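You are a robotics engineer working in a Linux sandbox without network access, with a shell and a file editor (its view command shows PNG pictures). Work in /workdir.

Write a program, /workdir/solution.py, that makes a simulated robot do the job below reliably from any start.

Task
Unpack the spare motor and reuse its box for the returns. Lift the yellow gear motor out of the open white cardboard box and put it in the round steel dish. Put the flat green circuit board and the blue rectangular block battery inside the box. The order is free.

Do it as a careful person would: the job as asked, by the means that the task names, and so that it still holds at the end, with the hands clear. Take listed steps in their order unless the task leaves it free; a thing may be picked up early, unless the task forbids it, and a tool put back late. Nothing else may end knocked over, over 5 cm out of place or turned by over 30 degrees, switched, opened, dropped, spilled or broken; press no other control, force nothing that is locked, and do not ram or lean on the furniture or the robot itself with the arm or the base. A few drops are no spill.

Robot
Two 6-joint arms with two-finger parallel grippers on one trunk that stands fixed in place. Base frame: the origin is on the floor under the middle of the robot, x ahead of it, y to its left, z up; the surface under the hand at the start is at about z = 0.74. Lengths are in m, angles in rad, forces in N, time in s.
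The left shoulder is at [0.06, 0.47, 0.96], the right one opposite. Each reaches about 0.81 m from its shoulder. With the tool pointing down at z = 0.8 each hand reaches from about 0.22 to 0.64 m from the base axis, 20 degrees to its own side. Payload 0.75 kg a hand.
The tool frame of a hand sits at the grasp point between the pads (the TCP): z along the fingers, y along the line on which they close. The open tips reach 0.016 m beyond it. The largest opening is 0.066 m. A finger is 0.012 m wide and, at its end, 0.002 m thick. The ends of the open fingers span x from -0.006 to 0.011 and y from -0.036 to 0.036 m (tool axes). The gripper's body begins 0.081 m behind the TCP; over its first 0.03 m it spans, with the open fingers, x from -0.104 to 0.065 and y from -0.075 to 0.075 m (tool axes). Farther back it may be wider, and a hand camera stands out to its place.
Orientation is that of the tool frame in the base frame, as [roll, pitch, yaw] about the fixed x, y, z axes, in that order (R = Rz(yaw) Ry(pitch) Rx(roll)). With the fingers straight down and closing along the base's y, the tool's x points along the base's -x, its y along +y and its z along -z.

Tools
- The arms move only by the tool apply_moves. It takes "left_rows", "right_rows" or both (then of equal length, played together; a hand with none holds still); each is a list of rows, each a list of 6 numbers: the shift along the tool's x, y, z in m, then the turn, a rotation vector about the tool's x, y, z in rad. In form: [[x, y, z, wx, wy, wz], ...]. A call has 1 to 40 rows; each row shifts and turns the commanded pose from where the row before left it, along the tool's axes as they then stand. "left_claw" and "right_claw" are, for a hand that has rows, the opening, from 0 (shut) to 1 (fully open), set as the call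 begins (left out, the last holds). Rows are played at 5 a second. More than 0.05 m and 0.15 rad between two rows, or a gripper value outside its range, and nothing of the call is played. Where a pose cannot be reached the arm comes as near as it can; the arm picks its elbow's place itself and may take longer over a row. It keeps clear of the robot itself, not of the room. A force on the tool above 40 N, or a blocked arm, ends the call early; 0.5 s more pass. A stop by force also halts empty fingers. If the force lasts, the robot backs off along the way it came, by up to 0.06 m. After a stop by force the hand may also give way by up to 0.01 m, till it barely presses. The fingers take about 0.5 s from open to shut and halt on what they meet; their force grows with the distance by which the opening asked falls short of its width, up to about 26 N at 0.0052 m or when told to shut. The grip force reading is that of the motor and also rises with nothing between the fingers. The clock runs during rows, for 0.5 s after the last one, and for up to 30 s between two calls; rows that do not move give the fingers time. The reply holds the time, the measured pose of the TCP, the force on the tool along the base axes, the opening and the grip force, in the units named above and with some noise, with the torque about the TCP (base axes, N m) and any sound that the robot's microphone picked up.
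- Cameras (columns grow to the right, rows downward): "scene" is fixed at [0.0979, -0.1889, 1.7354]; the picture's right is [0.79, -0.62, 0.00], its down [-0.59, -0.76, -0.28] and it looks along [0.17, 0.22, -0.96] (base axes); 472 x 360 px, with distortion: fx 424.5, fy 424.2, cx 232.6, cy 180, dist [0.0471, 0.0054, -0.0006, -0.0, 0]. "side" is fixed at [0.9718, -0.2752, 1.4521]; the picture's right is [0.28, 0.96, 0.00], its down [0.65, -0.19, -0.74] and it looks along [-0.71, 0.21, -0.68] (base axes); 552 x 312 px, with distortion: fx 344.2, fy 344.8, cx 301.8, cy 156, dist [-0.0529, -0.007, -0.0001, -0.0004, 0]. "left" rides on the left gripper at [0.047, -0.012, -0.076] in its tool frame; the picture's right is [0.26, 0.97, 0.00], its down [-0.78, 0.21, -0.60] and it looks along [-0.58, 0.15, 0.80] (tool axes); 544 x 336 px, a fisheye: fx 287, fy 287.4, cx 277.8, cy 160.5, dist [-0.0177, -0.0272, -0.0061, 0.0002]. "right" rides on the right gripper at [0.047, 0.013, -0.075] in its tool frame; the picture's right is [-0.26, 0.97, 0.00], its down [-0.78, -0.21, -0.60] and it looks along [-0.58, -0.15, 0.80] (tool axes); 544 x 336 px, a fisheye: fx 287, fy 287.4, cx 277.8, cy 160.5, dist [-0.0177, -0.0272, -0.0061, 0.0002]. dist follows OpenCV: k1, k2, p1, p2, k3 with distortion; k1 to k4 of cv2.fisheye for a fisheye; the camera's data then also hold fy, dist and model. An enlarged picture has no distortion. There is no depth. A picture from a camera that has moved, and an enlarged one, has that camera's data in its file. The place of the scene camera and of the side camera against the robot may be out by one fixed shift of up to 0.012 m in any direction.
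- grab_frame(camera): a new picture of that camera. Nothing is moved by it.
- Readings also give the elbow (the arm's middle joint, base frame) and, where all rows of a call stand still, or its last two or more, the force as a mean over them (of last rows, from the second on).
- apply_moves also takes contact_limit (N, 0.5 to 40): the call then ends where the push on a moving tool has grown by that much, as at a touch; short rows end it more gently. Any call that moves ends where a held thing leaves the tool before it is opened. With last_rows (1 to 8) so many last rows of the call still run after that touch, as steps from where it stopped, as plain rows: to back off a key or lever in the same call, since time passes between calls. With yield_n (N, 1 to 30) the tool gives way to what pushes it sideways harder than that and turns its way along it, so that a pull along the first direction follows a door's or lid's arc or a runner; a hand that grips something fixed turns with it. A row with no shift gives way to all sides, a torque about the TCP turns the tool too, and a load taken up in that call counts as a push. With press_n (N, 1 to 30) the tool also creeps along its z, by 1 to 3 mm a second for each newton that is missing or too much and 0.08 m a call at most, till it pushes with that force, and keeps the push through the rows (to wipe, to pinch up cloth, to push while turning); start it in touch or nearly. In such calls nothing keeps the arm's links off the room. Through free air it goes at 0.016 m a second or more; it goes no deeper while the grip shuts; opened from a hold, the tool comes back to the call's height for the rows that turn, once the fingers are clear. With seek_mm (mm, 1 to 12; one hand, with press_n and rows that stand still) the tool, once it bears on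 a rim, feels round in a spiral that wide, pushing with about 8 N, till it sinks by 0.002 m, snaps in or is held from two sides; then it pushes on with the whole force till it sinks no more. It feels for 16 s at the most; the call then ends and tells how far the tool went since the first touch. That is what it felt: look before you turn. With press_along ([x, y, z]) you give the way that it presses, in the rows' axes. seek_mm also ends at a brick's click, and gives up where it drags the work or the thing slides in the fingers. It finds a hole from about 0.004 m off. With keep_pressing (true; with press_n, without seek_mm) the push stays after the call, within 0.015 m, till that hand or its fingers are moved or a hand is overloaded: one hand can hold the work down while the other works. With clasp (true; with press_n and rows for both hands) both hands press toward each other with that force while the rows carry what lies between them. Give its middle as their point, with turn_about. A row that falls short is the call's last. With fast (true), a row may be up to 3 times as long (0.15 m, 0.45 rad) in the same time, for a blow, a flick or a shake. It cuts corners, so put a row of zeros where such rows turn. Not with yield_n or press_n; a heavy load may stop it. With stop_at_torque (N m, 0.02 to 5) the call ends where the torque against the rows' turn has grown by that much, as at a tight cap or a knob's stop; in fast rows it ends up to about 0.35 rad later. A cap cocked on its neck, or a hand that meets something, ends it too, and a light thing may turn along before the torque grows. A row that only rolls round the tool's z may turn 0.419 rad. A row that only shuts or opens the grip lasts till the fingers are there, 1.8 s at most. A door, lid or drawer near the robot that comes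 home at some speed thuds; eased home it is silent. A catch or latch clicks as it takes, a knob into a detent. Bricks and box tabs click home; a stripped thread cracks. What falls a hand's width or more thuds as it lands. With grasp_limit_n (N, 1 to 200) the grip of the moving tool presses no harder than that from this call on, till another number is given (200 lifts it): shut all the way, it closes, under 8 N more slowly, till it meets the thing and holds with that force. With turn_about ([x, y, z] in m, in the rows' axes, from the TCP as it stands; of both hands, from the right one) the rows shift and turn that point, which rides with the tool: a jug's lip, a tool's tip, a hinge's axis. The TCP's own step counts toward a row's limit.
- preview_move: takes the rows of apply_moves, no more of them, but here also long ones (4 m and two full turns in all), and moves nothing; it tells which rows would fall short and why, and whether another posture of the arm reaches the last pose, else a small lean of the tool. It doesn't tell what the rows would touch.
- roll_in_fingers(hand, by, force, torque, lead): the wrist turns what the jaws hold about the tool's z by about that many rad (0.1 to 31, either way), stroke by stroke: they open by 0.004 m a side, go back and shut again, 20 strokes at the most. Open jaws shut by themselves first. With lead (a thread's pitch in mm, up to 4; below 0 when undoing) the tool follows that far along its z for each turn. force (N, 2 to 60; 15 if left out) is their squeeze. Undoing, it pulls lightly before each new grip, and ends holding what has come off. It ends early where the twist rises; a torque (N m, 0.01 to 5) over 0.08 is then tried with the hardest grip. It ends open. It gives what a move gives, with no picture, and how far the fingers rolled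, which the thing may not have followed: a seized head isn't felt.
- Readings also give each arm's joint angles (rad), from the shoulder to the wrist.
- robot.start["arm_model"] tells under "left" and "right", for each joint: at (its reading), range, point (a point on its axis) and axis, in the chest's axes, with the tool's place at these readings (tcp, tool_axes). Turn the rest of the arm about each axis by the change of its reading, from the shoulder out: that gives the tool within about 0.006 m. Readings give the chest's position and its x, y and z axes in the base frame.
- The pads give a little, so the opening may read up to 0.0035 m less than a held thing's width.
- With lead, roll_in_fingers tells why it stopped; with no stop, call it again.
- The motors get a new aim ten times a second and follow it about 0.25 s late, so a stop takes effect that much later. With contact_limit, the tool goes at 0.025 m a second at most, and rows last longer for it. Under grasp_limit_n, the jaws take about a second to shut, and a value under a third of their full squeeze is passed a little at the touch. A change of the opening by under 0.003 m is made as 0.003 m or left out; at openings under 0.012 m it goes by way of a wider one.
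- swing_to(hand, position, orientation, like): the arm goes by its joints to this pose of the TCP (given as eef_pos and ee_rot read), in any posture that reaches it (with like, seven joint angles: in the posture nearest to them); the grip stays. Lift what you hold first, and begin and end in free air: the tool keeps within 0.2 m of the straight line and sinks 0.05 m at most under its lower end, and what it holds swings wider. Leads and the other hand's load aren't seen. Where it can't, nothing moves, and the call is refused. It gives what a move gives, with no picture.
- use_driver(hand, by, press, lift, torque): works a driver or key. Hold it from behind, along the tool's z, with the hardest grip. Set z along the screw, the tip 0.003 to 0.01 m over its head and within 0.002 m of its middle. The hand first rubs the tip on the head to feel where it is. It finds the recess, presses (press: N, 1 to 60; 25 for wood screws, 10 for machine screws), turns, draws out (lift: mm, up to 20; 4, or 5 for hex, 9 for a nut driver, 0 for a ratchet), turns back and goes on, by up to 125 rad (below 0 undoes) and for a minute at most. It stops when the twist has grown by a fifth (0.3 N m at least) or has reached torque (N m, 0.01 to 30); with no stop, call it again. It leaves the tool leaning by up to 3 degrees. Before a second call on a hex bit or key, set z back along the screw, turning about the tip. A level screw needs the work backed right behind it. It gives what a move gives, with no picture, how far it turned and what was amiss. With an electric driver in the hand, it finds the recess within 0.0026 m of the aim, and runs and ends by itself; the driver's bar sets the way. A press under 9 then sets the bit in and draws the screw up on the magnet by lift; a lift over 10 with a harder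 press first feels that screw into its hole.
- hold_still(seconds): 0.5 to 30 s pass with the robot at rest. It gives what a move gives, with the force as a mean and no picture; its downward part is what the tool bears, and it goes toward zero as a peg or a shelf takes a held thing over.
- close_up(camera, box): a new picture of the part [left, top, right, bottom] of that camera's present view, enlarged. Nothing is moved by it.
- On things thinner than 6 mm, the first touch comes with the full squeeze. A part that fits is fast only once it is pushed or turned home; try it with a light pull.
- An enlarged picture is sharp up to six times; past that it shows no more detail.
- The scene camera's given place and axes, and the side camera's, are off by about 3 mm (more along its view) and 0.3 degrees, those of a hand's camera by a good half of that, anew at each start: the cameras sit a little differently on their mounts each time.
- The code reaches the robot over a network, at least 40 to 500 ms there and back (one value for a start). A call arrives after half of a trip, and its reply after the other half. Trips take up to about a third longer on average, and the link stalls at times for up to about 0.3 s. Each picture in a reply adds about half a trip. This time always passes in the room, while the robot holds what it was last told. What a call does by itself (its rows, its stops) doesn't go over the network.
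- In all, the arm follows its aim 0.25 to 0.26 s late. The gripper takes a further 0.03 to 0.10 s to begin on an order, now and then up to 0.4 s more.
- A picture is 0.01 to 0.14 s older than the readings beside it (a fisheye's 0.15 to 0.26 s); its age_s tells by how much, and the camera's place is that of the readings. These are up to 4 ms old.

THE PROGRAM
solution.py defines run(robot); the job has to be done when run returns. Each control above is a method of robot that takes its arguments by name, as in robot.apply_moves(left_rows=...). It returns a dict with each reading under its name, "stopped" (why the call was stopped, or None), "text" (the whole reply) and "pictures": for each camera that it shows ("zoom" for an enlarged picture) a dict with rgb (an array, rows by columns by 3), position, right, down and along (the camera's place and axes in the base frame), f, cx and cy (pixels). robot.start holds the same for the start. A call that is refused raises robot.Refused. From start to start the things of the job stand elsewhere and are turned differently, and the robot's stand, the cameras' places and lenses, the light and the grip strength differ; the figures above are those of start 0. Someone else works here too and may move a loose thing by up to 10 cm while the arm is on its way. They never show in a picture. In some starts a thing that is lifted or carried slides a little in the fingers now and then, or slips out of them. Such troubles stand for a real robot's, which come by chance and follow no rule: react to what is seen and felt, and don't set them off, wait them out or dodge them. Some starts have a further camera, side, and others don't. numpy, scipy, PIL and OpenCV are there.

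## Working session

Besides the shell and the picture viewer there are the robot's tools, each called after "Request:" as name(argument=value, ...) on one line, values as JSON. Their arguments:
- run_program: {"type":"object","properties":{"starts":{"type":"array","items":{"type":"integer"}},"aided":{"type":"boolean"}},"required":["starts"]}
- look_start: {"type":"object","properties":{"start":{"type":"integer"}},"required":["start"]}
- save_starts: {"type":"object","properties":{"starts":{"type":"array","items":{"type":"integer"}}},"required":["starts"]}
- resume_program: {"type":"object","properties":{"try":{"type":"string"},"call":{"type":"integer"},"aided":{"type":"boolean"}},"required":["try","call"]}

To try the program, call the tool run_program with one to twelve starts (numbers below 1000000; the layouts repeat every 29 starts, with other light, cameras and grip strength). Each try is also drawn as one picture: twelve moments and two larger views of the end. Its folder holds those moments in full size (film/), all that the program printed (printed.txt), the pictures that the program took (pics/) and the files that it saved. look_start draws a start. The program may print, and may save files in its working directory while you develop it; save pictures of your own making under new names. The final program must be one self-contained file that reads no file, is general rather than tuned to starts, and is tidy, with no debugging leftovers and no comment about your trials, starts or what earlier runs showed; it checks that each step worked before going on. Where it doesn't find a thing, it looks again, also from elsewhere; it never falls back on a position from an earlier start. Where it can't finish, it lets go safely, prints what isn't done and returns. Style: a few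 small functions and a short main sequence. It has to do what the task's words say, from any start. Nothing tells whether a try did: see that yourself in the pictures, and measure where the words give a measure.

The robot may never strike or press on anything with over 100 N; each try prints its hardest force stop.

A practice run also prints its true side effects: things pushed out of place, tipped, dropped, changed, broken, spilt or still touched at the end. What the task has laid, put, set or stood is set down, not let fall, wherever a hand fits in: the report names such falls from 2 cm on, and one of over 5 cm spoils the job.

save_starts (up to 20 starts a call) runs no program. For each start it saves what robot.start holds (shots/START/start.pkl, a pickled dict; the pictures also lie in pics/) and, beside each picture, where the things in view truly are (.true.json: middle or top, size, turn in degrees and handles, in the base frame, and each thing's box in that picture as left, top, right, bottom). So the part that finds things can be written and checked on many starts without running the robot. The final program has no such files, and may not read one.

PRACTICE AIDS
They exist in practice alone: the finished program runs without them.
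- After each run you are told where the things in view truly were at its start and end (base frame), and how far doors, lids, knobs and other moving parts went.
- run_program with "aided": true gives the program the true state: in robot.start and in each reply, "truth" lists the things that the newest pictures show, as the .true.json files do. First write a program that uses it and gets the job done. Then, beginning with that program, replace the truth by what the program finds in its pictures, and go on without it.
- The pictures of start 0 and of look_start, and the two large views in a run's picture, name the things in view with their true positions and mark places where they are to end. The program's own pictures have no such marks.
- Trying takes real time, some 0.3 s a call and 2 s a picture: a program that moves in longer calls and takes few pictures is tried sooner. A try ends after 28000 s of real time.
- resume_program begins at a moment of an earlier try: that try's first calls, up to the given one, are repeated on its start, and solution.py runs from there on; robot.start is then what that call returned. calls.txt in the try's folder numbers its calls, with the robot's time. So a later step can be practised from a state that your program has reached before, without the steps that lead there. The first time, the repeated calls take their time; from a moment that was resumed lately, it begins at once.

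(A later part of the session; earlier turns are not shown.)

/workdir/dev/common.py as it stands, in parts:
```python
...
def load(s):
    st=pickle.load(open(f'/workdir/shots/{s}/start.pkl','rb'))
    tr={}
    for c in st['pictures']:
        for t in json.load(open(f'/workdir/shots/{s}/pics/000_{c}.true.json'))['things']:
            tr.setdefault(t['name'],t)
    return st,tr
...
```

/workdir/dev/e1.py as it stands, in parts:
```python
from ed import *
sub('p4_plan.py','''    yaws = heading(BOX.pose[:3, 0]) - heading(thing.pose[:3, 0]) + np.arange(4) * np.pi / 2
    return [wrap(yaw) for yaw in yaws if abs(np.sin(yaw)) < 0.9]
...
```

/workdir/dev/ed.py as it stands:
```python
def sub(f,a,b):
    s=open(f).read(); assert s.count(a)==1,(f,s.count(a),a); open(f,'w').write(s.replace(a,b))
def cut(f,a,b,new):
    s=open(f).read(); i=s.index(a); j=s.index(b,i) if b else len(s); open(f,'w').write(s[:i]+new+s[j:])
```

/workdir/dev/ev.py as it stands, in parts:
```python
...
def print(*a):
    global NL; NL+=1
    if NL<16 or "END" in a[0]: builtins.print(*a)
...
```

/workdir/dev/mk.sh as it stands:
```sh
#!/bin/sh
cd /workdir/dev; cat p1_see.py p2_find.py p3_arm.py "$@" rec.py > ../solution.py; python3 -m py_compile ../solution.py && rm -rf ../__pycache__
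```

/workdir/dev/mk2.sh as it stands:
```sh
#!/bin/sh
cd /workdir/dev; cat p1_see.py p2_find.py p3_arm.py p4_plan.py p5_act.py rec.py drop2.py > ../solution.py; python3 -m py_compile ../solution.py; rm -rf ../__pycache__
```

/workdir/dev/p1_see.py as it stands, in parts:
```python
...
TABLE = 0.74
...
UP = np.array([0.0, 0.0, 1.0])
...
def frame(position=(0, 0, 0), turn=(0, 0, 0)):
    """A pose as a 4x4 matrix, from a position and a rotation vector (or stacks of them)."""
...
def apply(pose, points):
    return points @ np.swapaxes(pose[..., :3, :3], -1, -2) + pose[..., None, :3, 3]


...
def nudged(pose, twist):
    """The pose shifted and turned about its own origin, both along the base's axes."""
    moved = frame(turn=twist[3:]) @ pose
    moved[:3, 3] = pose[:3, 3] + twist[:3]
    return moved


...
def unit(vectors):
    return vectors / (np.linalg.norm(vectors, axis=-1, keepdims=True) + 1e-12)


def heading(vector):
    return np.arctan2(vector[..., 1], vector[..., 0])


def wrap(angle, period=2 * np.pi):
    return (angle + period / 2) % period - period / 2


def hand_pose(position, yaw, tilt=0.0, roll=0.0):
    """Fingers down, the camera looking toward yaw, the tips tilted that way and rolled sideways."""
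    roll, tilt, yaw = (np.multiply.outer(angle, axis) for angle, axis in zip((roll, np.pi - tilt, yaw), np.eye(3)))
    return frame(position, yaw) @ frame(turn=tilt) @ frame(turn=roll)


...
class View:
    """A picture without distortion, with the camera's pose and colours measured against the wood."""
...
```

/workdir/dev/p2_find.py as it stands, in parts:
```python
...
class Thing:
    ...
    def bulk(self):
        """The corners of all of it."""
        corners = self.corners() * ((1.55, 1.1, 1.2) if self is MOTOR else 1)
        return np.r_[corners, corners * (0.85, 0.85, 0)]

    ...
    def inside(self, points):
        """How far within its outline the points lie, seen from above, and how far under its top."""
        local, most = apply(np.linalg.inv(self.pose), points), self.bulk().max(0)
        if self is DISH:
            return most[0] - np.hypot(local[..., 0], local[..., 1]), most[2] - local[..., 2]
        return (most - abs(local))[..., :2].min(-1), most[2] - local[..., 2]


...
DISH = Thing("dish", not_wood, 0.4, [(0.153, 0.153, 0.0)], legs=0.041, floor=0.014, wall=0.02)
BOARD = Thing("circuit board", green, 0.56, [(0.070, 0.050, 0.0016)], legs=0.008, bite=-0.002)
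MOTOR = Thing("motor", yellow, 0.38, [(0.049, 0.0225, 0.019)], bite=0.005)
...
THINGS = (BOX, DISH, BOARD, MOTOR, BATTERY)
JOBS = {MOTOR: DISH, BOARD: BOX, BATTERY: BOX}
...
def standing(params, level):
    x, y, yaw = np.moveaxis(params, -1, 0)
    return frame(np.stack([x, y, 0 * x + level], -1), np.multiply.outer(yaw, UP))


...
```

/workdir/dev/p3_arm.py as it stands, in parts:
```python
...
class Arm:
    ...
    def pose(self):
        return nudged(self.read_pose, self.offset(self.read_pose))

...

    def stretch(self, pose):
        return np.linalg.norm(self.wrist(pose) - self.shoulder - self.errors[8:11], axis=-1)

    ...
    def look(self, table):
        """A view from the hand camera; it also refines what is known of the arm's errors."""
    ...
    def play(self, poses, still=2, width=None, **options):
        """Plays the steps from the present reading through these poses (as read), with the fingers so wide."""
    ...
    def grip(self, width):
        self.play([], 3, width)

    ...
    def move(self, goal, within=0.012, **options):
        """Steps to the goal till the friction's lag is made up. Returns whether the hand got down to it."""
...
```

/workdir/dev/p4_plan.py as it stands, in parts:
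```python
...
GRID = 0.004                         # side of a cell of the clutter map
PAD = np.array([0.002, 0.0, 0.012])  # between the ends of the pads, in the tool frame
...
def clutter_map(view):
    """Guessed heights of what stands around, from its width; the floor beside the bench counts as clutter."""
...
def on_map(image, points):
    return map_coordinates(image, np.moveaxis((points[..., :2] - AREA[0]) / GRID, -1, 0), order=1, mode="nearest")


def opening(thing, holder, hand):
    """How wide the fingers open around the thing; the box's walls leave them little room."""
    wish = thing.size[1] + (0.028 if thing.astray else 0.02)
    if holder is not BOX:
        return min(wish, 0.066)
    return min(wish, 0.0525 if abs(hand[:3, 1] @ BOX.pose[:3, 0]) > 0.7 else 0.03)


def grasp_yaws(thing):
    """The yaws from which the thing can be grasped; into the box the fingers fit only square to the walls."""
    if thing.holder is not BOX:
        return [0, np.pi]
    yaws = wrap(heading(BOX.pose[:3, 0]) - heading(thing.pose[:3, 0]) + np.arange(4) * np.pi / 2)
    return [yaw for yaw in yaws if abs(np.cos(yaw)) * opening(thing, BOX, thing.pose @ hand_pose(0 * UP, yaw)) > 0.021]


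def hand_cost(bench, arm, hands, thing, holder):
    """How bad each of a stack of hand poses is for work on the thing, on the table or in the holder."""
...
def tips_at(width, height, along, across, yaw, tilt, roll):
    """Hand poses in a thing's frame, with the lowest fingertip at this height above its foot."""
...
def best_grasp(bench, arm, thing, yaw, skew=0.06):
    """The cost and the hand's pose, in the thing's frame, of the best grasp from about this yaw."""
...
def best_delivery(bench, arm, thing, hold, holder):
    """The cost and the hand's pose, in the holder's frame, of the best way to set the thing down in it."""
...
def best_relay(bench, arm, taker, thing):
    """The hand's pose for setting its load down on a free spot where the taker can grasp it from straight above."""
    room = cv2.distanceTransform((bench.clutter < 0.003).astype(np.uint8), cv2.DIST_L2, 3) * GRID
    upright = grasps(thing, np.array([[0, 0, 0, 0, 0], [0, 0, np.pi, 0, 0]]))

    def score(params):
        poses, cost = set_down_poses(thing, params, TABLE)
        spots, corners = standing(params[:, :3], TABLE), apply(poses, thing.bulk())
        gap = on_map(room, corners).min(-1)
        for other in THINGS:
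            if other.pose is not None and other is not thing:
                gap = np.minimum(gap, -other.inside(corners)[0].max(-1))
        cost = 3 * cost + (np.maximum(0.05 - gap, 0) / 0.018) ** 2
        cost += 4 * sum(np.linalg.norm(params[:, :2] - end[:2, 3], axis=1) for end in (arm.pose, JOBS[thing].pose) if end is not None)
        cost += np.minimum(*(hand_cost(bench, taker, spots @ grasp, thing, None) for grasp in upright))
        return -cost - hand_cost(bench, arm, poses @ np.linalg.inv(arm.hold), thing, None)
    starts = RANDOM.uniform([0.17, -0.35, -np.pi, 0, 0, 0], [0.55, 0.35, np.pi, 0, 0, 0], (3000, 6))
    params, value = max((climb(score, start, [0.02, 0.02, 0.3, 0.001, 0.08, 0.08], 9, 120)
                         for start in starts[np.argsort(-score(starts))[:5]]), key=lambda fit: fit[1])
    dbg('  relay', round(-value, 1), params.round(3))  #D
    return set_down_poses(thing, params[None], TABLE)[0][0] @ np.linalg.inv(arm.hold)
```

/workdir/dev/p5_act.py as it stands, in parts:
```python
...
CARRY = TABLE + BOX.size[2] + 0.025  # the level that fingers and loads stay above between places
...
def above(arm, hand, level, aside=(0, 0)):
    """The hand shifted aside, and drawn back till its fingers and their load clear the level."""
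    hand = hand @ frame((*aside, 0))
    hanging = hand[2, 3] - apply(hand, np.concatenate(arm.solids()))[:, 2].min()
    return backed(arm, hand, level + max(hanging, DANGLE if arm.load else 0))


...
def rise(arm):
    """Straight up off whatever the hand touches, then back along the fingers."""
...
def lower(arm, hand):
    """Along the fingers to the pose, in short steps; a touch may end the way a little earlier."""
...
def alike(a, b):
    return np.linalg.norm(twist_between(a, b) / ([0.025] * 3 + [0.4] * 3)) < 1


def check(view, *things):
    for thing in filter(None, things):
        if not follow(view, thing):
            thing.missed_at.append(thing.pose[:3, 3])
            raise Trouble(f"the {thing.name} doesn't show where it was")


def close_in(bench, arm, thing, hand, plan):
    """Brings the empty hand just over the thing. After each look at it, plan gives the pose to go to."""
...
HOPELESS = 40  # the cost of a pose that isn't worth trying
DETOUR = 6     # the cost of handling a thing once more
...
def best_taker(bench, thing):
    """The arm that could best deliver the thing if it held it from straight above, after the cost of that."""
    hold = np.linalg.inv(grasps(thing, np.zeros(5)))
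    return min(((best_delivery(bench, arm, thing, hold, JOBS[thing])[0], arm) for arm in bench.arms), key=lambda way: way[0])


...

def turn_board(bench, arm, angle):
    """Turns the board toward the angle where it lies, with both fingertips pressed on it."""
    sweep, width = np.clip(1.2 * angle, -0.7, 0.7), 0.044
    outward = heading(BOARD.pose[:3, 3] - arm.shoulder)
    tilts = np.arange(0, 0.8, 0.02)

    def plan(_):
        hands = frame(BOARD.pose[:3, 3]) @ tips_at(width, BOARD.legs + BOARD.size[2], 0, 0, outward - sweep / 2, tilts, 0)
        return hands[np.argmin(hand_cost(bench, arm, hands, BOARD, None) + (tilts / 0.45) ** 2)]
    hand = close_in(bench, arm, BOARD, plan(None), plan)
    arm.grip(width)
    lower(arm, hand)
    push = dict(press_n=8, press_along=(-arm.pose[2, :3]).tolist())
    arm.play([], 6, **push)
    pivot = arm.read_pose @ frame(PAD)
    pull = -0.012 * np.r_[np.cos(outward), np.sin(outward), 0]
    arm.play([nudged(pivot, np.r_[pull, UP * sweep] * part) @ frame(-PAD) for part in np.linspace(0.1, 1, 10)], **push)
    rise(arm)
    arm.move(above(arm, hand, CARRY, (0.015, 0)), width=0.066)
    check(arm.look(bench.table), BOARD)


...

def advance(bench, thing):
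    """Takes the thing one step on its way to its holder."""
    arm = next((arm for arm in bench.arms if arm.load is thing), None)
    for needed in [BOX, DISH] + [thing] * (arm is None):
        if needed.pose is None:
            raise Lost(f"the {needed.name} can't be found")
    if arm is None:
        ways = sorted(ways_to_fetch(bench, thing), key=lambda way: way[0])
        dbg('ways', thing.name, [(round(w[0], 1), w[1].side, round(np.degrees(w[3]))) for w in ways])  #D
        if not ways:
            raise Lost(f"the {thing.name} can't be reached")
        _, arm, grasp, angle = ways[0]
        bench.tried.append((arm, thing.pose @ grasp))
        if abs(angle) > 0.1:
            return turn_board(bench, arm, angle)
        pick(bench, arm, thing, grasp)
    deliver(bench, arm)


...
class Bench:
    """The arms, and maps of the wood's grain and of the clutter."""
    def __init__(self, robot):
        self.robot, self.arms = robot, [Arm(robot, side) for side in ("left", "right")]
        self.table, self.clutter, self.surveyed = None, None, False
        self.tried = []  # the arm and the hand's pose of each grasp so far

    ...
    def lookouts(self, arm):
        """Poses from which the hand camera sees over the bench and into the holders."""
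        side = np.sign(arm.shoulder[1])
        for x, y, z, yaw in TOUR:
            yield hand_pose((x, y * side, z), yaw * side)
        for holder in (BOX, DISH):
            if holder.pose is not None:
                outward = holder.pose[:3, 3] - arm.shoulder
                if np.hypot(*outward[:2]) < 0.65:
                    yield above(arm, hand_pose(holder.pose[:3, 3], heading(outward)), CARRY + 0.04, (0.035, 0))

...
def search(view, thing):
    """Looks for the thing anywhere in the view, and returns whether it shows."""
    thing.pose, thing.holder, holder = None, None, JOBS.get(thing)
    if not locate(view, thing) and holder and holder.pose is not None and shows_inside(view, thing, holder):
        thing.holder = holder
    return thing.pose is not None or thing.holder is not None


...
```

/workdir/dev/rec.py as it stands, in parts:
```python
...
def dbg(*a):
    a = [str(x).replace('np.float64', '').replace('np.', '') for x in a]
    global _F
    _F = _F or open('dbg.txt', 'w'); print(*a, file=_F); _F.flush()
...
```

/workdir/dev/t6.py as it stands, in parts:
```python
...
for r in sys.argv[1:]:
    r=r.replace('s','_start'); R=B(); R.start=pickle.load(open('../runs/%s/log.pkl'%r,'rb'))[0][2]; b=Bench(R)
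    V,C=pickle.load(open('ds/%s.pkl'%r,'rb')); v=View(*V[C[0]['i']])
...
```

View /workdir/dev/h.png

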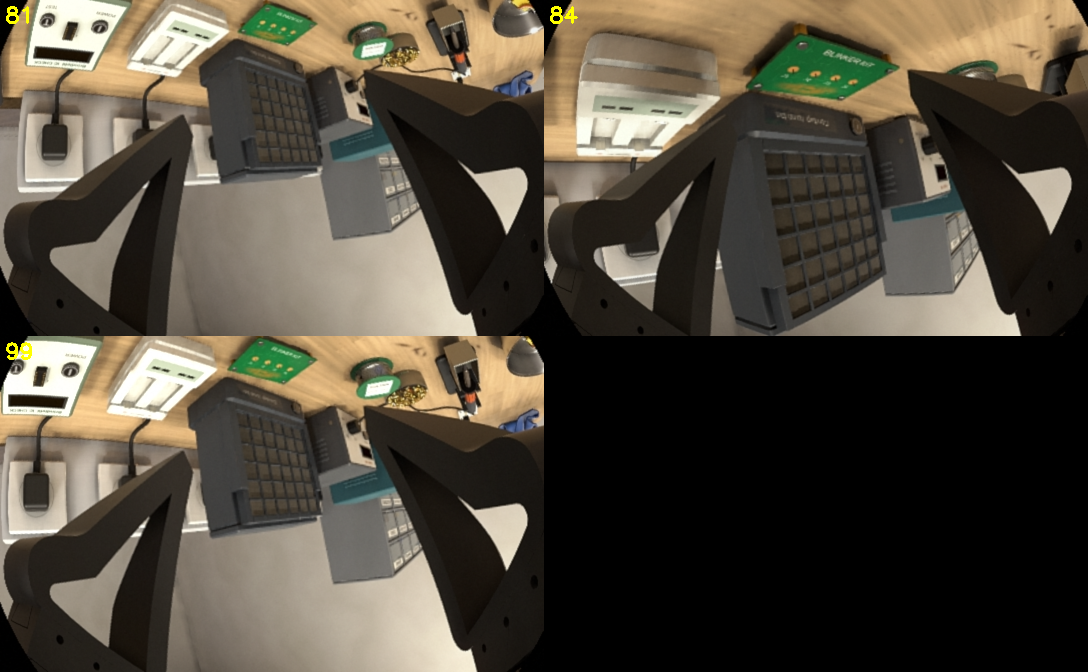

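```bash
cd /workdir/dev; cat ed.py; cat > /tmp/e.py <<'E'
from ed import *
sub('p4_plan.py','''def opening(thing, holder, hand):''','''def clearance(bench, thing, points):
    """How far the points are from the clutter and from the other things."""
    gaps = [-other.inside(points)[0] for other in THINGS if other.pose is not None and other is not thing]
    room = cv2.distanceTransform((bench.clutter < 0.003).astype(np.uint8), cv2.DIST_L2, 3) * GRID
    return np.min([on_map(room, points), *gaps], 0)


def opening(thing, holder, hand):''')
sub('p4_plan.py','''    room = cv2.distanceTransform((bench.clutter < 0.003).astype(np.uint8), cv2.DIST_L2, 3) * GRID
    upright =''','''    upright =''')
sub('p4_plan.py','''        spots, corners = standing(params[:, :3], TABLE), apply(poses, thing.bulk())
        gap = on_map(room, corners).min(-1)
        for other in THINGS:
            if other.pose is not None and other is not thing:
                gap = np.minimum(gap, -other.inside(corners)[0].max(-1))
''','''        spots, gap = standing(params[:, :3], TABLE), clearance(bench, thing, apply(poses, thing.bulk())).min(-1)
''')
open('p4_plan.py','a').write('''

def best_pull(bench, arm):
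    """The shift that gives the board room to turn and brings it well within the arm's reach."""
    pulls = np.mgrid[-0.04:0.04:17j, -0.04:0.04:17j, 0:0:1j].reshape(3, -1).T
    spots = BOARD.pose[:3, 3] + pulls
    cramped = np.maximum(0.05 - clearance(bench, BOARD, spots), 0) / 0.008
    far = np.maximum(arm.radius(spots) - 0.66, 0) / 0.015
    return pulls[np.argmin(cramped ** 2 + far ** 2 + (pulls ** 2).sum(1) / 0.025 ** 2)]
''')
sub('p3_arm.py','''    def stretch(self, pose):''','''    def radius(self, points):
        return np.linalg.norm((points - self.shoulder)[..., :2], axis=-1)

    def stretch(self, pose):''')
cut('p5_act.py','def turn_board','def advance','''def slide_board(bench, arm, angle):
    """With both fingertips pressed on the board, draws it into the open and turns it toward the angle."""
    far = arm.radius(BOARD.pose[:3, 3]) > 0.705  # then the tips reach only its near half
    sweep, width, short = (0, 0.02, 0.014) if far else (np.clip(1.2 * angle, -0.7, 0.7), 0.044, 0)
    outward = unit((BOARD.pose[:3, 3] - arm.shoulder) * (1, 1, 0))
    tilts = np.arange(0, 0.8, 0.02)

    def plan(_):
        hands = tips_at(width, BOARD.legs + BOARD.size[2], 0, 0, heading(outward) - sweep / 2, tilts, 0)
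        hands = frame(BOARD.pose[:3, 3] - short * outward) @ hands
        return hands[np.argmin(hand_cost(bench, arm, hands, BOARD, None) + (tilts / 0.45) ** 2)]
    hand = close_in(bench, arm, BOARD, plan(None), plan)
    pull = best_pull(bench, arm)
    dbg('  pull', pull, round(sweep, 2), far)  #D
    arm.grip(width)
    lower(arm, hand)
    push = dict(press_n=8, press_along=(-arm.pose[2, :3]).tolist())
    arm.play([], 6, **push)
    pivot, way = arm.read_pose @ frame(PAD), pull - 0.008 * outward
    twists = [np.r_[way * min(part, 1), UP * sweep * max(part - 1, 0) / 1.5] for part in np.linspace(0.17, 2.5, 15)]
    arm.play([nudged(pivot, twist) @ frame(-PAD) for twist in twists], **push)
    rise(arm)
    BOARD.pose = frame(pull) @ BOARD.pose
    arm.move(above(arm, frame(pull) @ hand, CARRY, (0.015, 0)), width=0.066)
    check(arm.look(bench.table), BOARD)


def ways_to_fetch(bench, thing):
    """Cost, arm and grasp of each way; and by what angle the thing is to be slid round first, or None."""
    least = best_taker(bench, thing)[0]
    for arm in bench.arms:
        outward = heading(thing.pose[:3, 3] - arm.shoulder) - heading(thing.pose[:3, 0])
        for yaw, slide in [(yaw, False) for yaw in grasp_yaws(thing)] + [(outward, True)] * (thing is BOARD and not thing.holder):
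            cost, grasp = best_grasp(bench, arm, thing, yaw, *[1.5] * slide)
            angle = wrap(heading(grasp[:3, 1]) - np.pi / 2, np.pi)
            if cost < HOPELESS:
                hold = np.linalg.inv(frame(turn=-UP * angle * slide) @ grasp)
                cost = 4 + cost / 2 if slide else cost + 4 * angle ** 2
                cost += min(best_delivery(bench, arm, thing, hold, JOBS[thing])[0], least + DETOUR)
                cost += 3 * sum(way == (arm, slide) and alike(hand, thing.pose @ grasp) for way, hand in bench.tried)
                yield cost, arm, grasp, angle if slide else None


''')
sub('p5_act.py','''round(np.degrees(w[3]))) for''','''w[3] and round(np.degrees(w[3]))) for''')
sub('p5_act.py','''        bench.tried.append((arm, thing.pose @ grasp))
        if abs(angle) > 0.1:
            return turn_board(bench, arm, angle)''','''        bench.tried.append(((arm, angle is not None), thing.pose @ grasp))
        if angle is not None:
            return slide_board(bench, arm, angle)''')
sub('p5_act.py','''# the arm and the hand's pose of each grasp so far''','''# each way tried so far: its arm and whether it was a slide, then the hand's pose''')
sub('p5_act.py','''                outward = holder.pose[:3, 3] - arm.shoulder
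                if np.hypot(*outward[:2]) < 0.65:
                    yield above(arm, hand_pose(holder.pose[:3, 3], heading(outward)), CARRY + 0.04, (0.035, 0))''','''                middle = holder.pose[:3, 3]
                if arm.radius(middle) < 0.65:
                    yield above(arm, hand_pose(middle, heading(middle - arm.shoulder)), CARRY + 0.04, (0.035, 0))''')
E
cp /tmp/e.py e_tmp.py; python e_tmp.py; rm e_tmp.py; grep -n "def advance" -B3 -A3 p5_act.py; cat t15.py; ls ds | tr '\n' ' '; cat ds.py
```

```text
def sub(f,a,b):
    s=open(f).read(); assert s.count(a)==1,(f,s.count(a),a); open(f,'w').write(s.replace(a,b))
def cut(f,a,b,new):
    s=open(f).read(); i=s.index(a); j=s.index(b,i) if b else len(s); open(f,'w').write(s[:i]+new+s[j:])
208-                yield cost, arm, grasp, angle if slide else None
209-
210-
211:def advance(bench, thing):
212-    """Takes the thing one step on its way to its holder."""
213-    arm = next((arm for arm in bench.arms if arm.load is thing), None)
214-    for needed in [BOX, DISH] + [thing] * (arm is None):
"""offline smoke test of the planner for a motor astray in the box"""
import sys,pickle,types,numpy as np
src=open('../solution.py').read(); m=types.ModuleType('s'); exec(src,m.__dict__); m.dbg=lambda *a:None
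L=pickle.load(open('../runs/027_start60/log.pkl','rb'))
r=types.SimpleNamespace(start=L[0][2]); b=m.Bench(r); b.clutter=np.zeros((175,310),np.float32)
m.BOX.pose=m.standing(np.array([.355,-.091,np.radians(38)]),.74); m.DISH.pose=m.standing(np.array([.302,.16,0]),.74)
for h,al,ac,sk in ((0,0,0,0),(1,0,0,0),(1,-27,-7,32),(1,-20,-14,-54),(1,17,-5,-88),(1,-10,24,87)):
    m.MOTOR.handled=bool(h); m.MOTOR.holder=m.BOX
    m.MOTOR.pose=m.BOX.pose@m.frame((al/1e3,ac/1e3,.014),(0,0,np.radians(90+sk)))
    for c,arm,g,a in sorted(m.ways_to_fetch(b,m.MOTOR),key=lambda w:w[0])[:2]:
        H=np.linalg.inv(m.BOX.pose)@m.MOTOR.pose@g
        print(h,al,ac,sk,'cost %.1f'%c,arm.side,(g[:3,3]*1e3).round(),'z',H[:3,2].round(2),'y',H[:3,1].round(2),m.opening(m.MOTOR,m.BOX,m.MOTOR.pose@g))
010_start0.pkl 011_start1.pkl 011_start2.pkl 011_start3.pkl 011_start9.pkl 013_start0.pkl 013_start12.pkl 013_start2.pkl 013_start4.pkl 016_start12.pkl 016_start13.pkl 016_start14.pkl 016_start16.pkl 016_start26.pkl 020_start1.pkl 020_start10.pkl 020_start11.pkl 020_start16.pkl 020_start3.pkl 020_start5.pkl 020_start6.pkl 020_start7.pkl 020_start8.pkl 020_start9.pkl 021_start15.pkl 021_start17.pkl 021_start18.pkl 021_start19.pkl 021_start20.pkl 021_start21.pkl 021_start22.pkl 021_start23.pkl 021_start24.pkl 021_start25.pkl 021_start27.pkl 021_start28.pkl 022_start0.pkl 022_start12.pkl 022_start19.pkl 022_start2.pkl 022_start21.pkl 022_start22.pkl 022_start23.pkl 022_start24.pkl 022_start25.pkl 022_start4.pkl 023_start59.pkl 023_start61.pkl 023_start66.pkl 023_start70.pkl 023_start71.pkl 023_start72.pkl 023_start73.pkl 023_start74.pkl 023_start81.pkl 023_start84.pkl 023_start85.pkl 023_start86.pkl """replays runs and stores the cases of locate / follow_rim / shows_inside with the truth -> ds/<run>.pkl"""
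import sys,pickle,os,numpy as np
def build(run):
    d='/workdir/runs/'+run; src=open(d+'/solution.py').read(); L=pickle.load(open(d+'/log.pkl','rb'))
    os.makedirs('/tmp/rp/'+run,exist_ok=True); os.chdir('/tmp/rp/'+run)
    G={'__name__':'sol'}; exec(src,G)
    class Fake:
        start=L[0][2]; Refused=RuntimeError; i=0
        def __getattr__(s,n):
            def f(**k):
                Fake.i+=1; assert L[Fake.i][0]==n,(Fake.i,n); return L[Fake.i][2]
            return f
    V={}; C=[]; depth=[0]
    def hook(name):
        if name not in G: return
        old=G[name]
        def new(view,thing,*a):
            if Fake.i not in V: V[Fake.i]=(view.rgb,view.seen>.5,view.lens,view.pose.copy())
            tr={}
            for n,k,o in L[:Fake.i+1]:
                for t in o.get('truth') or []: tr[t['name']]=t
            if not depth[0]: C.append(dict(fn=name if name!='follow' else 'follow_rim' if thing.name in('box','dish') else 'locate',i=Fake.i,thing=thing.name,args=[None if thing.pose is None else thing.pose[:3,3].copy()] if name in('follow','locate') else [getattr(x,'name',x) for x in a],state={t.name:(None if t.pose is None else t.pose.copy(),t.size) for t in G['THINGS']},truth={k:tr.get(v) for k,v in G['_NAMES'].items()}))
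            depth[0]+=1
            try: return old(view,thing,*a)
            finally: depth[0]-=1
        G[name]=new
    for n in('follow_rim','follow','locate','shows_inside'): hook(n)
    try: G['_run'](G['_Rec'](Fake()))
    except Exception as e: print(run,'ended',repr(e))
    pickle.dump((V,C),open('/workdir/dev/ds/%s.pkl'%run,'wb')); print(run,len(V),len(C))
for r in sys.argv[1:]: build(r)
```

```bash
cd /workdir/dev; ./mk.sh p4_plan.py p5_act.py; cat > t18.py <<'E'
"""board's ways and pulls on the stored scene views: t18.py <ds names>"""
import sys,pickle,PIL.Image as I
exec(''.join(open(f).read() for f in('p1_see.py','p2_find.py','p3_arm.py','p4_plan.py','p5_act.py')))
def dbg(*a): pass
def compare(t): pass
class B: pass
for r in sys.argv[1:]:
    r=r.replace('s','_start'); R=B(); R.start=pickle.load(open('../runs/%s/log.pkl'%r,'rb'))[0][2]; b=Bench(R)
    V,C=pickle.load(open('ds/%s.pkl'%r,'rb')); v=View(*V[C[0]['i']])
    for t in THINGS: t.pose=t.holder=None
    for t in THINGS: search(v,t)
    b.clutter=clutter_map(v); MOTOR.pose=None; MOTOR.holder=DISH
    w=sorted(ways_to_fetch(b,BOARD),key=lambda w:w[0]); a=w[0][1]; p=best_pull(b,a)
    print(int(r[9:])%29,BOARD.pose[:2,3].round(3),'D %.3f'%a.radius(BOARD.pose[:3,3]),[('%.1f'%x[0],x[1].side[0],x[3] and round(np.degrees(x[3]))) for x in w[:3]],'pull',(p[:2]*1e3).round(),'gap %.0f>%.0f'%tuple(1e3*clearance(b,BOARD,BOARD.pose[:3,3]+np.array([0*p,p]))),flush=True)
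E
nproc; echo 022s0 020s1 022s2 020s3 022s4 020s5 020s6 020s7 020s8 020s9 020s10 020s11 022s12 023s71 023s72 021s15 020s16 021s17 021s18 021s19 021s20 022s21 022s22 022s23 022s24 022s25 023s84 021s27 021s28 | xargs -n 4 -P 8 python t18.py | sort -n
```

```text
2
0 [ 0.621 -0.066] D 0.691 [('8.8', 'r', None), ('9.0', 'r', -16), ('26.4', 'r', None)] pull [-10. -10.] gap 52>43
1 [0.609 0.058] D 0.687 [('9.2', 'l', -64), ('20.3', 'r', 17), ('29.3', 'r', None)] pull [-15.  10.] gap 68>59
2 [0.507 0.019] D 0.663 [('5.6', 'r', None), ('7.8', 'r', 38), ('10.7', 'l', -62)] pull [-10.  10.] gap 37>48
3 [ 0.618 -0.049] D 0.700 [('9.7', 'r', -32), ('15.7', 'r', None), ('25.1', 'l', 65)] pull [  0. -25.] gap 52>44
4 [ 0.524 -0.027] D 0.642 [('5.3', 'r', None), ('5.9', 'r', -46), ('10.5', 'l', 43)] pull [10. 10.] gap 34>48
5 [0.592 0.053] D 0.676 [('7.4', 'l', None), ('8.1', 'l', 35), ('18.9', 'r', -60)] pull [-10.   5.] gap 65>71
6 [0.612 0.153] D 0.637 [('2.2', 'l', None), ('5.7', 'l', 0), ('15.4', 'l', None)] pull [0. 0.] gap 60>60
7 [ 0.602 -0.085] D 0.664 [('7.3', 'r', 45), ('8.3', 'r', None), ('24.2', 'r', None)] pull [-5.  0.] gap 52>57
8 [ 0.621 -0.055] D 0.697 [('10.4', 'r', 70), ('21.3', 'l', -30), ('33.8', 'r', None)] pull [-10. -15.] gap 58>45
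9 [ 0.627 -0.295] D 0.594 [('2.4', 'r', None), ('4.6', 'r', None), ('5.5', 'r', 79)] pull [-5.  0.] gap 48>51
10 [ 0.537 -0.031] D 0.649 [('8.0', 'r', None), ('8.6', 'r', 27), ('15.5', 'l', 53)] pull [0. 0.] gap 58>58
11 [0.568 0.016] D 0.681 [('8.6', 'l', 49), ('10.2', 'r', -40), ('15.1', 'l', None)] pull [-10.  15.] gap 41>51
12 [ 0.642 -0.278] D 0.613 [('5.0', 'r', 83), ('14.3', 'r', None), ('16.0', 'r', None)] pull [0. 0.] gap 53>53
13 [ 0.454 -0.031] D 0.590 [('0.9', 'r', None), ('4.5', 'r', 42), ('5.9', 'r', None)] pull [-15.   5.] gap 43>47
14 [0.615 0.037] D 0.704 [('11.2', 'l', 51), ('20.0', 'r', -47), ('36.5', 'l', None)] pull [-25.  25.] gap 60>50
15 [0.578 0.006] D 0.695 [('8.2', 'l', None), ('9.6', 'l', -12), ('11.3', 'r', 64)] pull [-20.  15.] gap 71>56
16 [0.605 0.056] D 0.684 [('11.3', 'l', 57), ('20.7', 'l', None), ('21.3', 'r', -46)] pull [-15.  10.] gap 63>55
17 [ 0.606 -0.059] D 0.683 [('8.4', 'r', -64), ('20.3', 'l', 37), ('42.8', 'r', None)] pull [  5. -20.] gap 45>45
18 [0.573 0.023] D 0.680 [('8.6', 'l', 45), ('11.0', 'r', -41), ('15.5', 'l', None)] pull [-5. 20.] gap 34>51
19 [ 0.549 -0.008] D 0.673 [('7.6', 'r', -61), ('8.9', 'l', 23), ('10.9', 'l', None)] pull [ 10. -10.] gap 37>45
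20 [ 0.578 -0.054] D 0.665 [('3.8', 'r', None), ('6.9', 'r', 11), ('15.5', 'r', None)] pull [-5.  0.] gap 65>60
21 [ 0.451 -0.008] D 0.605 [('2.1', 'r', None), ('3.2', 'r', None), ('4.8', 'r', 54)] pull [0. 0.] gap 53>53
22 [0.582 0.196] D 0.590 [('1.6', 'l', None), ('1.7', 'l', None), ('4.6', 'l', 61)] pull [0. 0.] gap 65>65
23 [ 0.63  -0.279] D 0.601 [('5.0', 'r', -36), ('8.9', 'r', None), ('9.2', 'r', None)] pull [0. 0.] gap 57>57
24 [ 0.605 -0.181] D 0.617 [('1.9', 'r', None), ('4.4', 'r', None), ('5.1', 'r', 33)] pull [5. 0.] gap 47>51
25 [0.641 0.138] D 0.669 [('4.9', 'l', None), ('7.5', 'l', -19), ('16.4', 'l', None)] pull [-5.  5.] gap 60>65
26 [ 0.529 -0.033] D 0.641 [('5.0', 'r', None), ('6.1', 'r', -46), ('9.9', 'l', 44)] pull [10. 10.] gap 35>49
27 [0.579 0.009] D 0.695 [('9.9', 'l', -24), ('10.1', 'l', None), ('11.6', 'r', 57)] pull [-20.  15.] gap 72>57
28 [0.638 0.141] D 0.665 [('7.4', 'l', 83)] pull [-5.  0.] gap 67>69
```

Request:
run_program(starts=[106], aided=true)

```text
start 106: the program ran to its end; ended at 261 s after 175 calls; force stops 0; side effects: none; picture: runs/031_start106/film.png
truly, at the start (base frame, m): gear motor middle [0.279, -0.044, 0.766], turned 104.0 degrees; parts dish top [0.322, 0.122, 0.754], turned -168.0 degrees; blinker kit board middle [0.552, -0.015, 0.746], turned 100.0 degrees; spares box middle [0.278, -0.047, 0.788], turned 104.0 degrees; block battery middle [0.344, -0.189, 0.764], turned -108.0 degrees; black test lead plug middle [0.51, -0.33, 0.779], turned -90.0 degrees; red test lead plug middle [0.51, -0.36, 0.779], turned -90.0 degrees; steel parts dish middle [0.322, 0.122, 0.761], turned -168.0 degrees; red test lead middle [0.44, -0.344, 0.746]; meter dial middle [0.56, -0.345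, 0.778], turned to 0.0 degrees (shut 0.0, open 270.0); black test lead middle [0.502, -0.278, 0.746]; soldering iron middle [0.456, 0.186, 0.78], turned -90.0 degrees; motor axle middle [0.296, -0.027, 0.763], turned to -0.0 degrees (shut 0.0, open 360.0); red probe middle [0.428, -0.165, 0.745], turned -90.0 degrees; black probe middle [0.47, -0.165, 0.745], turned -90.0 degrees; multimeter middle [0.57, -0.345, 0.758], turned -90.0 degrees
truly, at the end (base frame, m): gear motor middle [0.329, 0.118, 0.766], turned 45.0 degrees; parts dish top [0.322, 0.122, 0.754], turned -168.0 degrees; blinker kit board middle [0.288, -0.073, 0.756], turned 15.0 degrees; spares box middle [0.279, -0.048, 0.788], turned 103.0 degrees; block battery middle [0.258, -0.027, 0.751], turned -162.0 degrees; spares box lid middle [0.28, -0.45, 0.744], turned -90.0 degrees; supply lead plug middle [0.463, 0.419, 0.768], turned -90.0 degrees; nail brush middle [0.45, 0.57, 0.757], turned -80.0 degrees; microfibre cloth middle [0.289, 0.708, 0.761], its own corners [[0.334, 0.811, 0.743], [0.37, 0.695, 0.743], [0.239, 0.578, 0.743], [0.289, 0.767, 0.804]], 28% lying open; LED lamp board middle [0.455, 0.4, 0.749], turned -90.0 degrees; red test lead middle [0.44, -0.344, 0.746]; red test lead plug middle [0.51, -0.36, 0.779], turned -90.0 degrees; black test lead plug middle [0.51, -0.33, 0.779], turned -90.0 degrees; supply lead middle [0.532, 0.39, 0.76]; cross screwdriver middle [0.525, 0.55, 0.755], turned -86.0 degrees; push switch bin middle [0.52, -0.627, 0.765], turned -90.0 degrees
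truly, parts that move: meter dial turns from 0 (shut) to 270 (open) degrees: 0 at the start, 0 to 0 on the way, 0 at the end; motor axle turns from 0 (shut) to 360 (open) degrees: -0 at the start, -0 to -0 on the way, -0 at the end; switch plunger slides from 0 (shut) to 2 (open) mm: -0 at the start, -0 to -0 on the way, -0 at the end; voltage dial turns from 0 (shut) to 270 (open) degrees: 0 at the start, 0 to 0 on the way, 0 at the end; supply power key slides from 0 (shut) to 2 (open) mm: -0 at the start, -0 to -0 on the way, -0 at the end; heat dial turns from 0 (shut) to 270 (open) degrees: 0 at the start, 0 to 0 on the way, 0 at the end; station power key slides from 0 (shut) to 2 (open) mm: -0 at the start, -0 to -0 on the way, -0 at the end; fan power key slides from 0 (shut) to 2 (open) mm: -0 at the start, -0 to -0 on the way, -0 at the end
```

```bash
cd /workdir/dev; grep -n "ways\|TROUBLE\|  call \|err circ\|pull\|deliver" ../runs/031_start106/dbg.txt | cut -c1-190; python ev.py 031
```

```text
7:      err circuit board [-0.  -0.7] 0 true [0.552, -0.015, 0.746] 100.0 0
25:ways motor [((0.4), 'left', None), ((0.4), 'left', None), ((2.2), 'right', None), ((2.6), 'right', None)]
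59:  deliver motor 0.0 ideal 0.0 left lean 3 [-0.0014 -0.0032  0.0349]
85:ways circuit board [((7.3), 'right', -60), ((10.8), 'left', 25), ((15.2), 'left', None), ((19.3), 'right', None), ((38.7), 'left', None), ((41.9), 'right', None)]
90:      err circuit board [-0.1 -1.2] 1 true [0.552, -0.015, 0.746] 100.0 0
94:      err circuit board [ 0.2 -0.7] 0 true [0.552, -0.015, 0.746] 100.0 0
95:  pull [ 0.01 -0.01  0.  ] -0.7 False
108:      err circuit board [-0.2 -0.9] 0 true [0.561, -0.029, 0.746] 63.0 0
109:ways circuit board [((6.5), 'right', None), ((10.2), 'right', -17), ((13.2), 'left', 66), ((18.3), 'right', None)]
113:      err circuit board [-0.1 -1. ] 0 true [0.561, -0.029, 0.746] 63.0 0
119:      err circuit board [ 0.2 -0.5] 0 true [0.561, -0.029, 0.746] 63.0 0
125:  call 100 stopped in row 2 (right hand): the force on the tool changed by as much as was asked; the commanded pose now lies on the row's line, as far along as the tool got ["stopped in 
132:  deliver circuit board 2.0 ideal 0.2 right lean 7 [-0.     -0.0009  0.0366]
161:ways battery [((0.1), 'right', None), ((0.8), 'right', None), ((38.0), 'left', None)]
178:  call 146 stopped in row 3 (right hand): the force on the tool changed by as much as was asked; the commanded pose now lies on the row's line, as far along as the tool got ["stopped in 
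185:  deliver battery 0.1 ideal 0.1 right lean 1 [-0.0002 -0.0005  0.0484]
202:  call 167 stopped in row 3 (right hand): the force on the tool changed by as much as was asked; the commanded pose now lies on the row's line, as far along as the tool got ["stopped in 
031_start106 176
  hold motor@41 w26.9 f33 rel[  6. -10.   5.]: 47:[ -7. -12.   7.] t2 62:[-7. -8.  8.] t1 end 63 28s 
  moved board calls 79 80 by 4mm 0deg to [0.555, -0.011, 0.746] 0 hand 21>21mm
  moved board calls 80 81 by 16mm -38deg to [0.565, -0.024, 0.746] 0 hand 21>26mm
  moved board calls 82 83 by 5mm 1deg to [0.561, -0.029, 0.746] 0 hand 26>27mm
  hold board@101 w48.7 f33 rel[ 4. -5. 11.]: 108:[ 5. -4. 16.] t20 end 124 30s 
  hold batt@147 w16.6 f33 rel[ 3. -1.  2.]: 164:[ 1. -4.  3.] t2 end 168 26s 
  moved board calls 170 171 by 4mm 2deg to [0.28, -0.05, 0.759] 12 hand 58>89mm
  moved batt calls 170 171 by 33mm 12deg to [0.263, -0.024, 0.765] 107 hand 26>58mm
  moved board calls 171 172 by 25mm -1deg to [0.288, -0.073, 0.756] 8 hand 85>115mm
  moved batt calls 171 172 by 15mm -8deg to [0.258, -0.027, 0.751] 90 hand 84>113mm
  END {'motor': ([0.329, 0.118, 0.766], 0), 'board': ([0.288, -0.073, 0.756], 8), 'box': ([0.279, -0.048, 0.788], 0), 'batt': ([0.258, -0.027, 0.751], 90), 'dish': ([0.322, 0.122, 0.761], 0)}
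```

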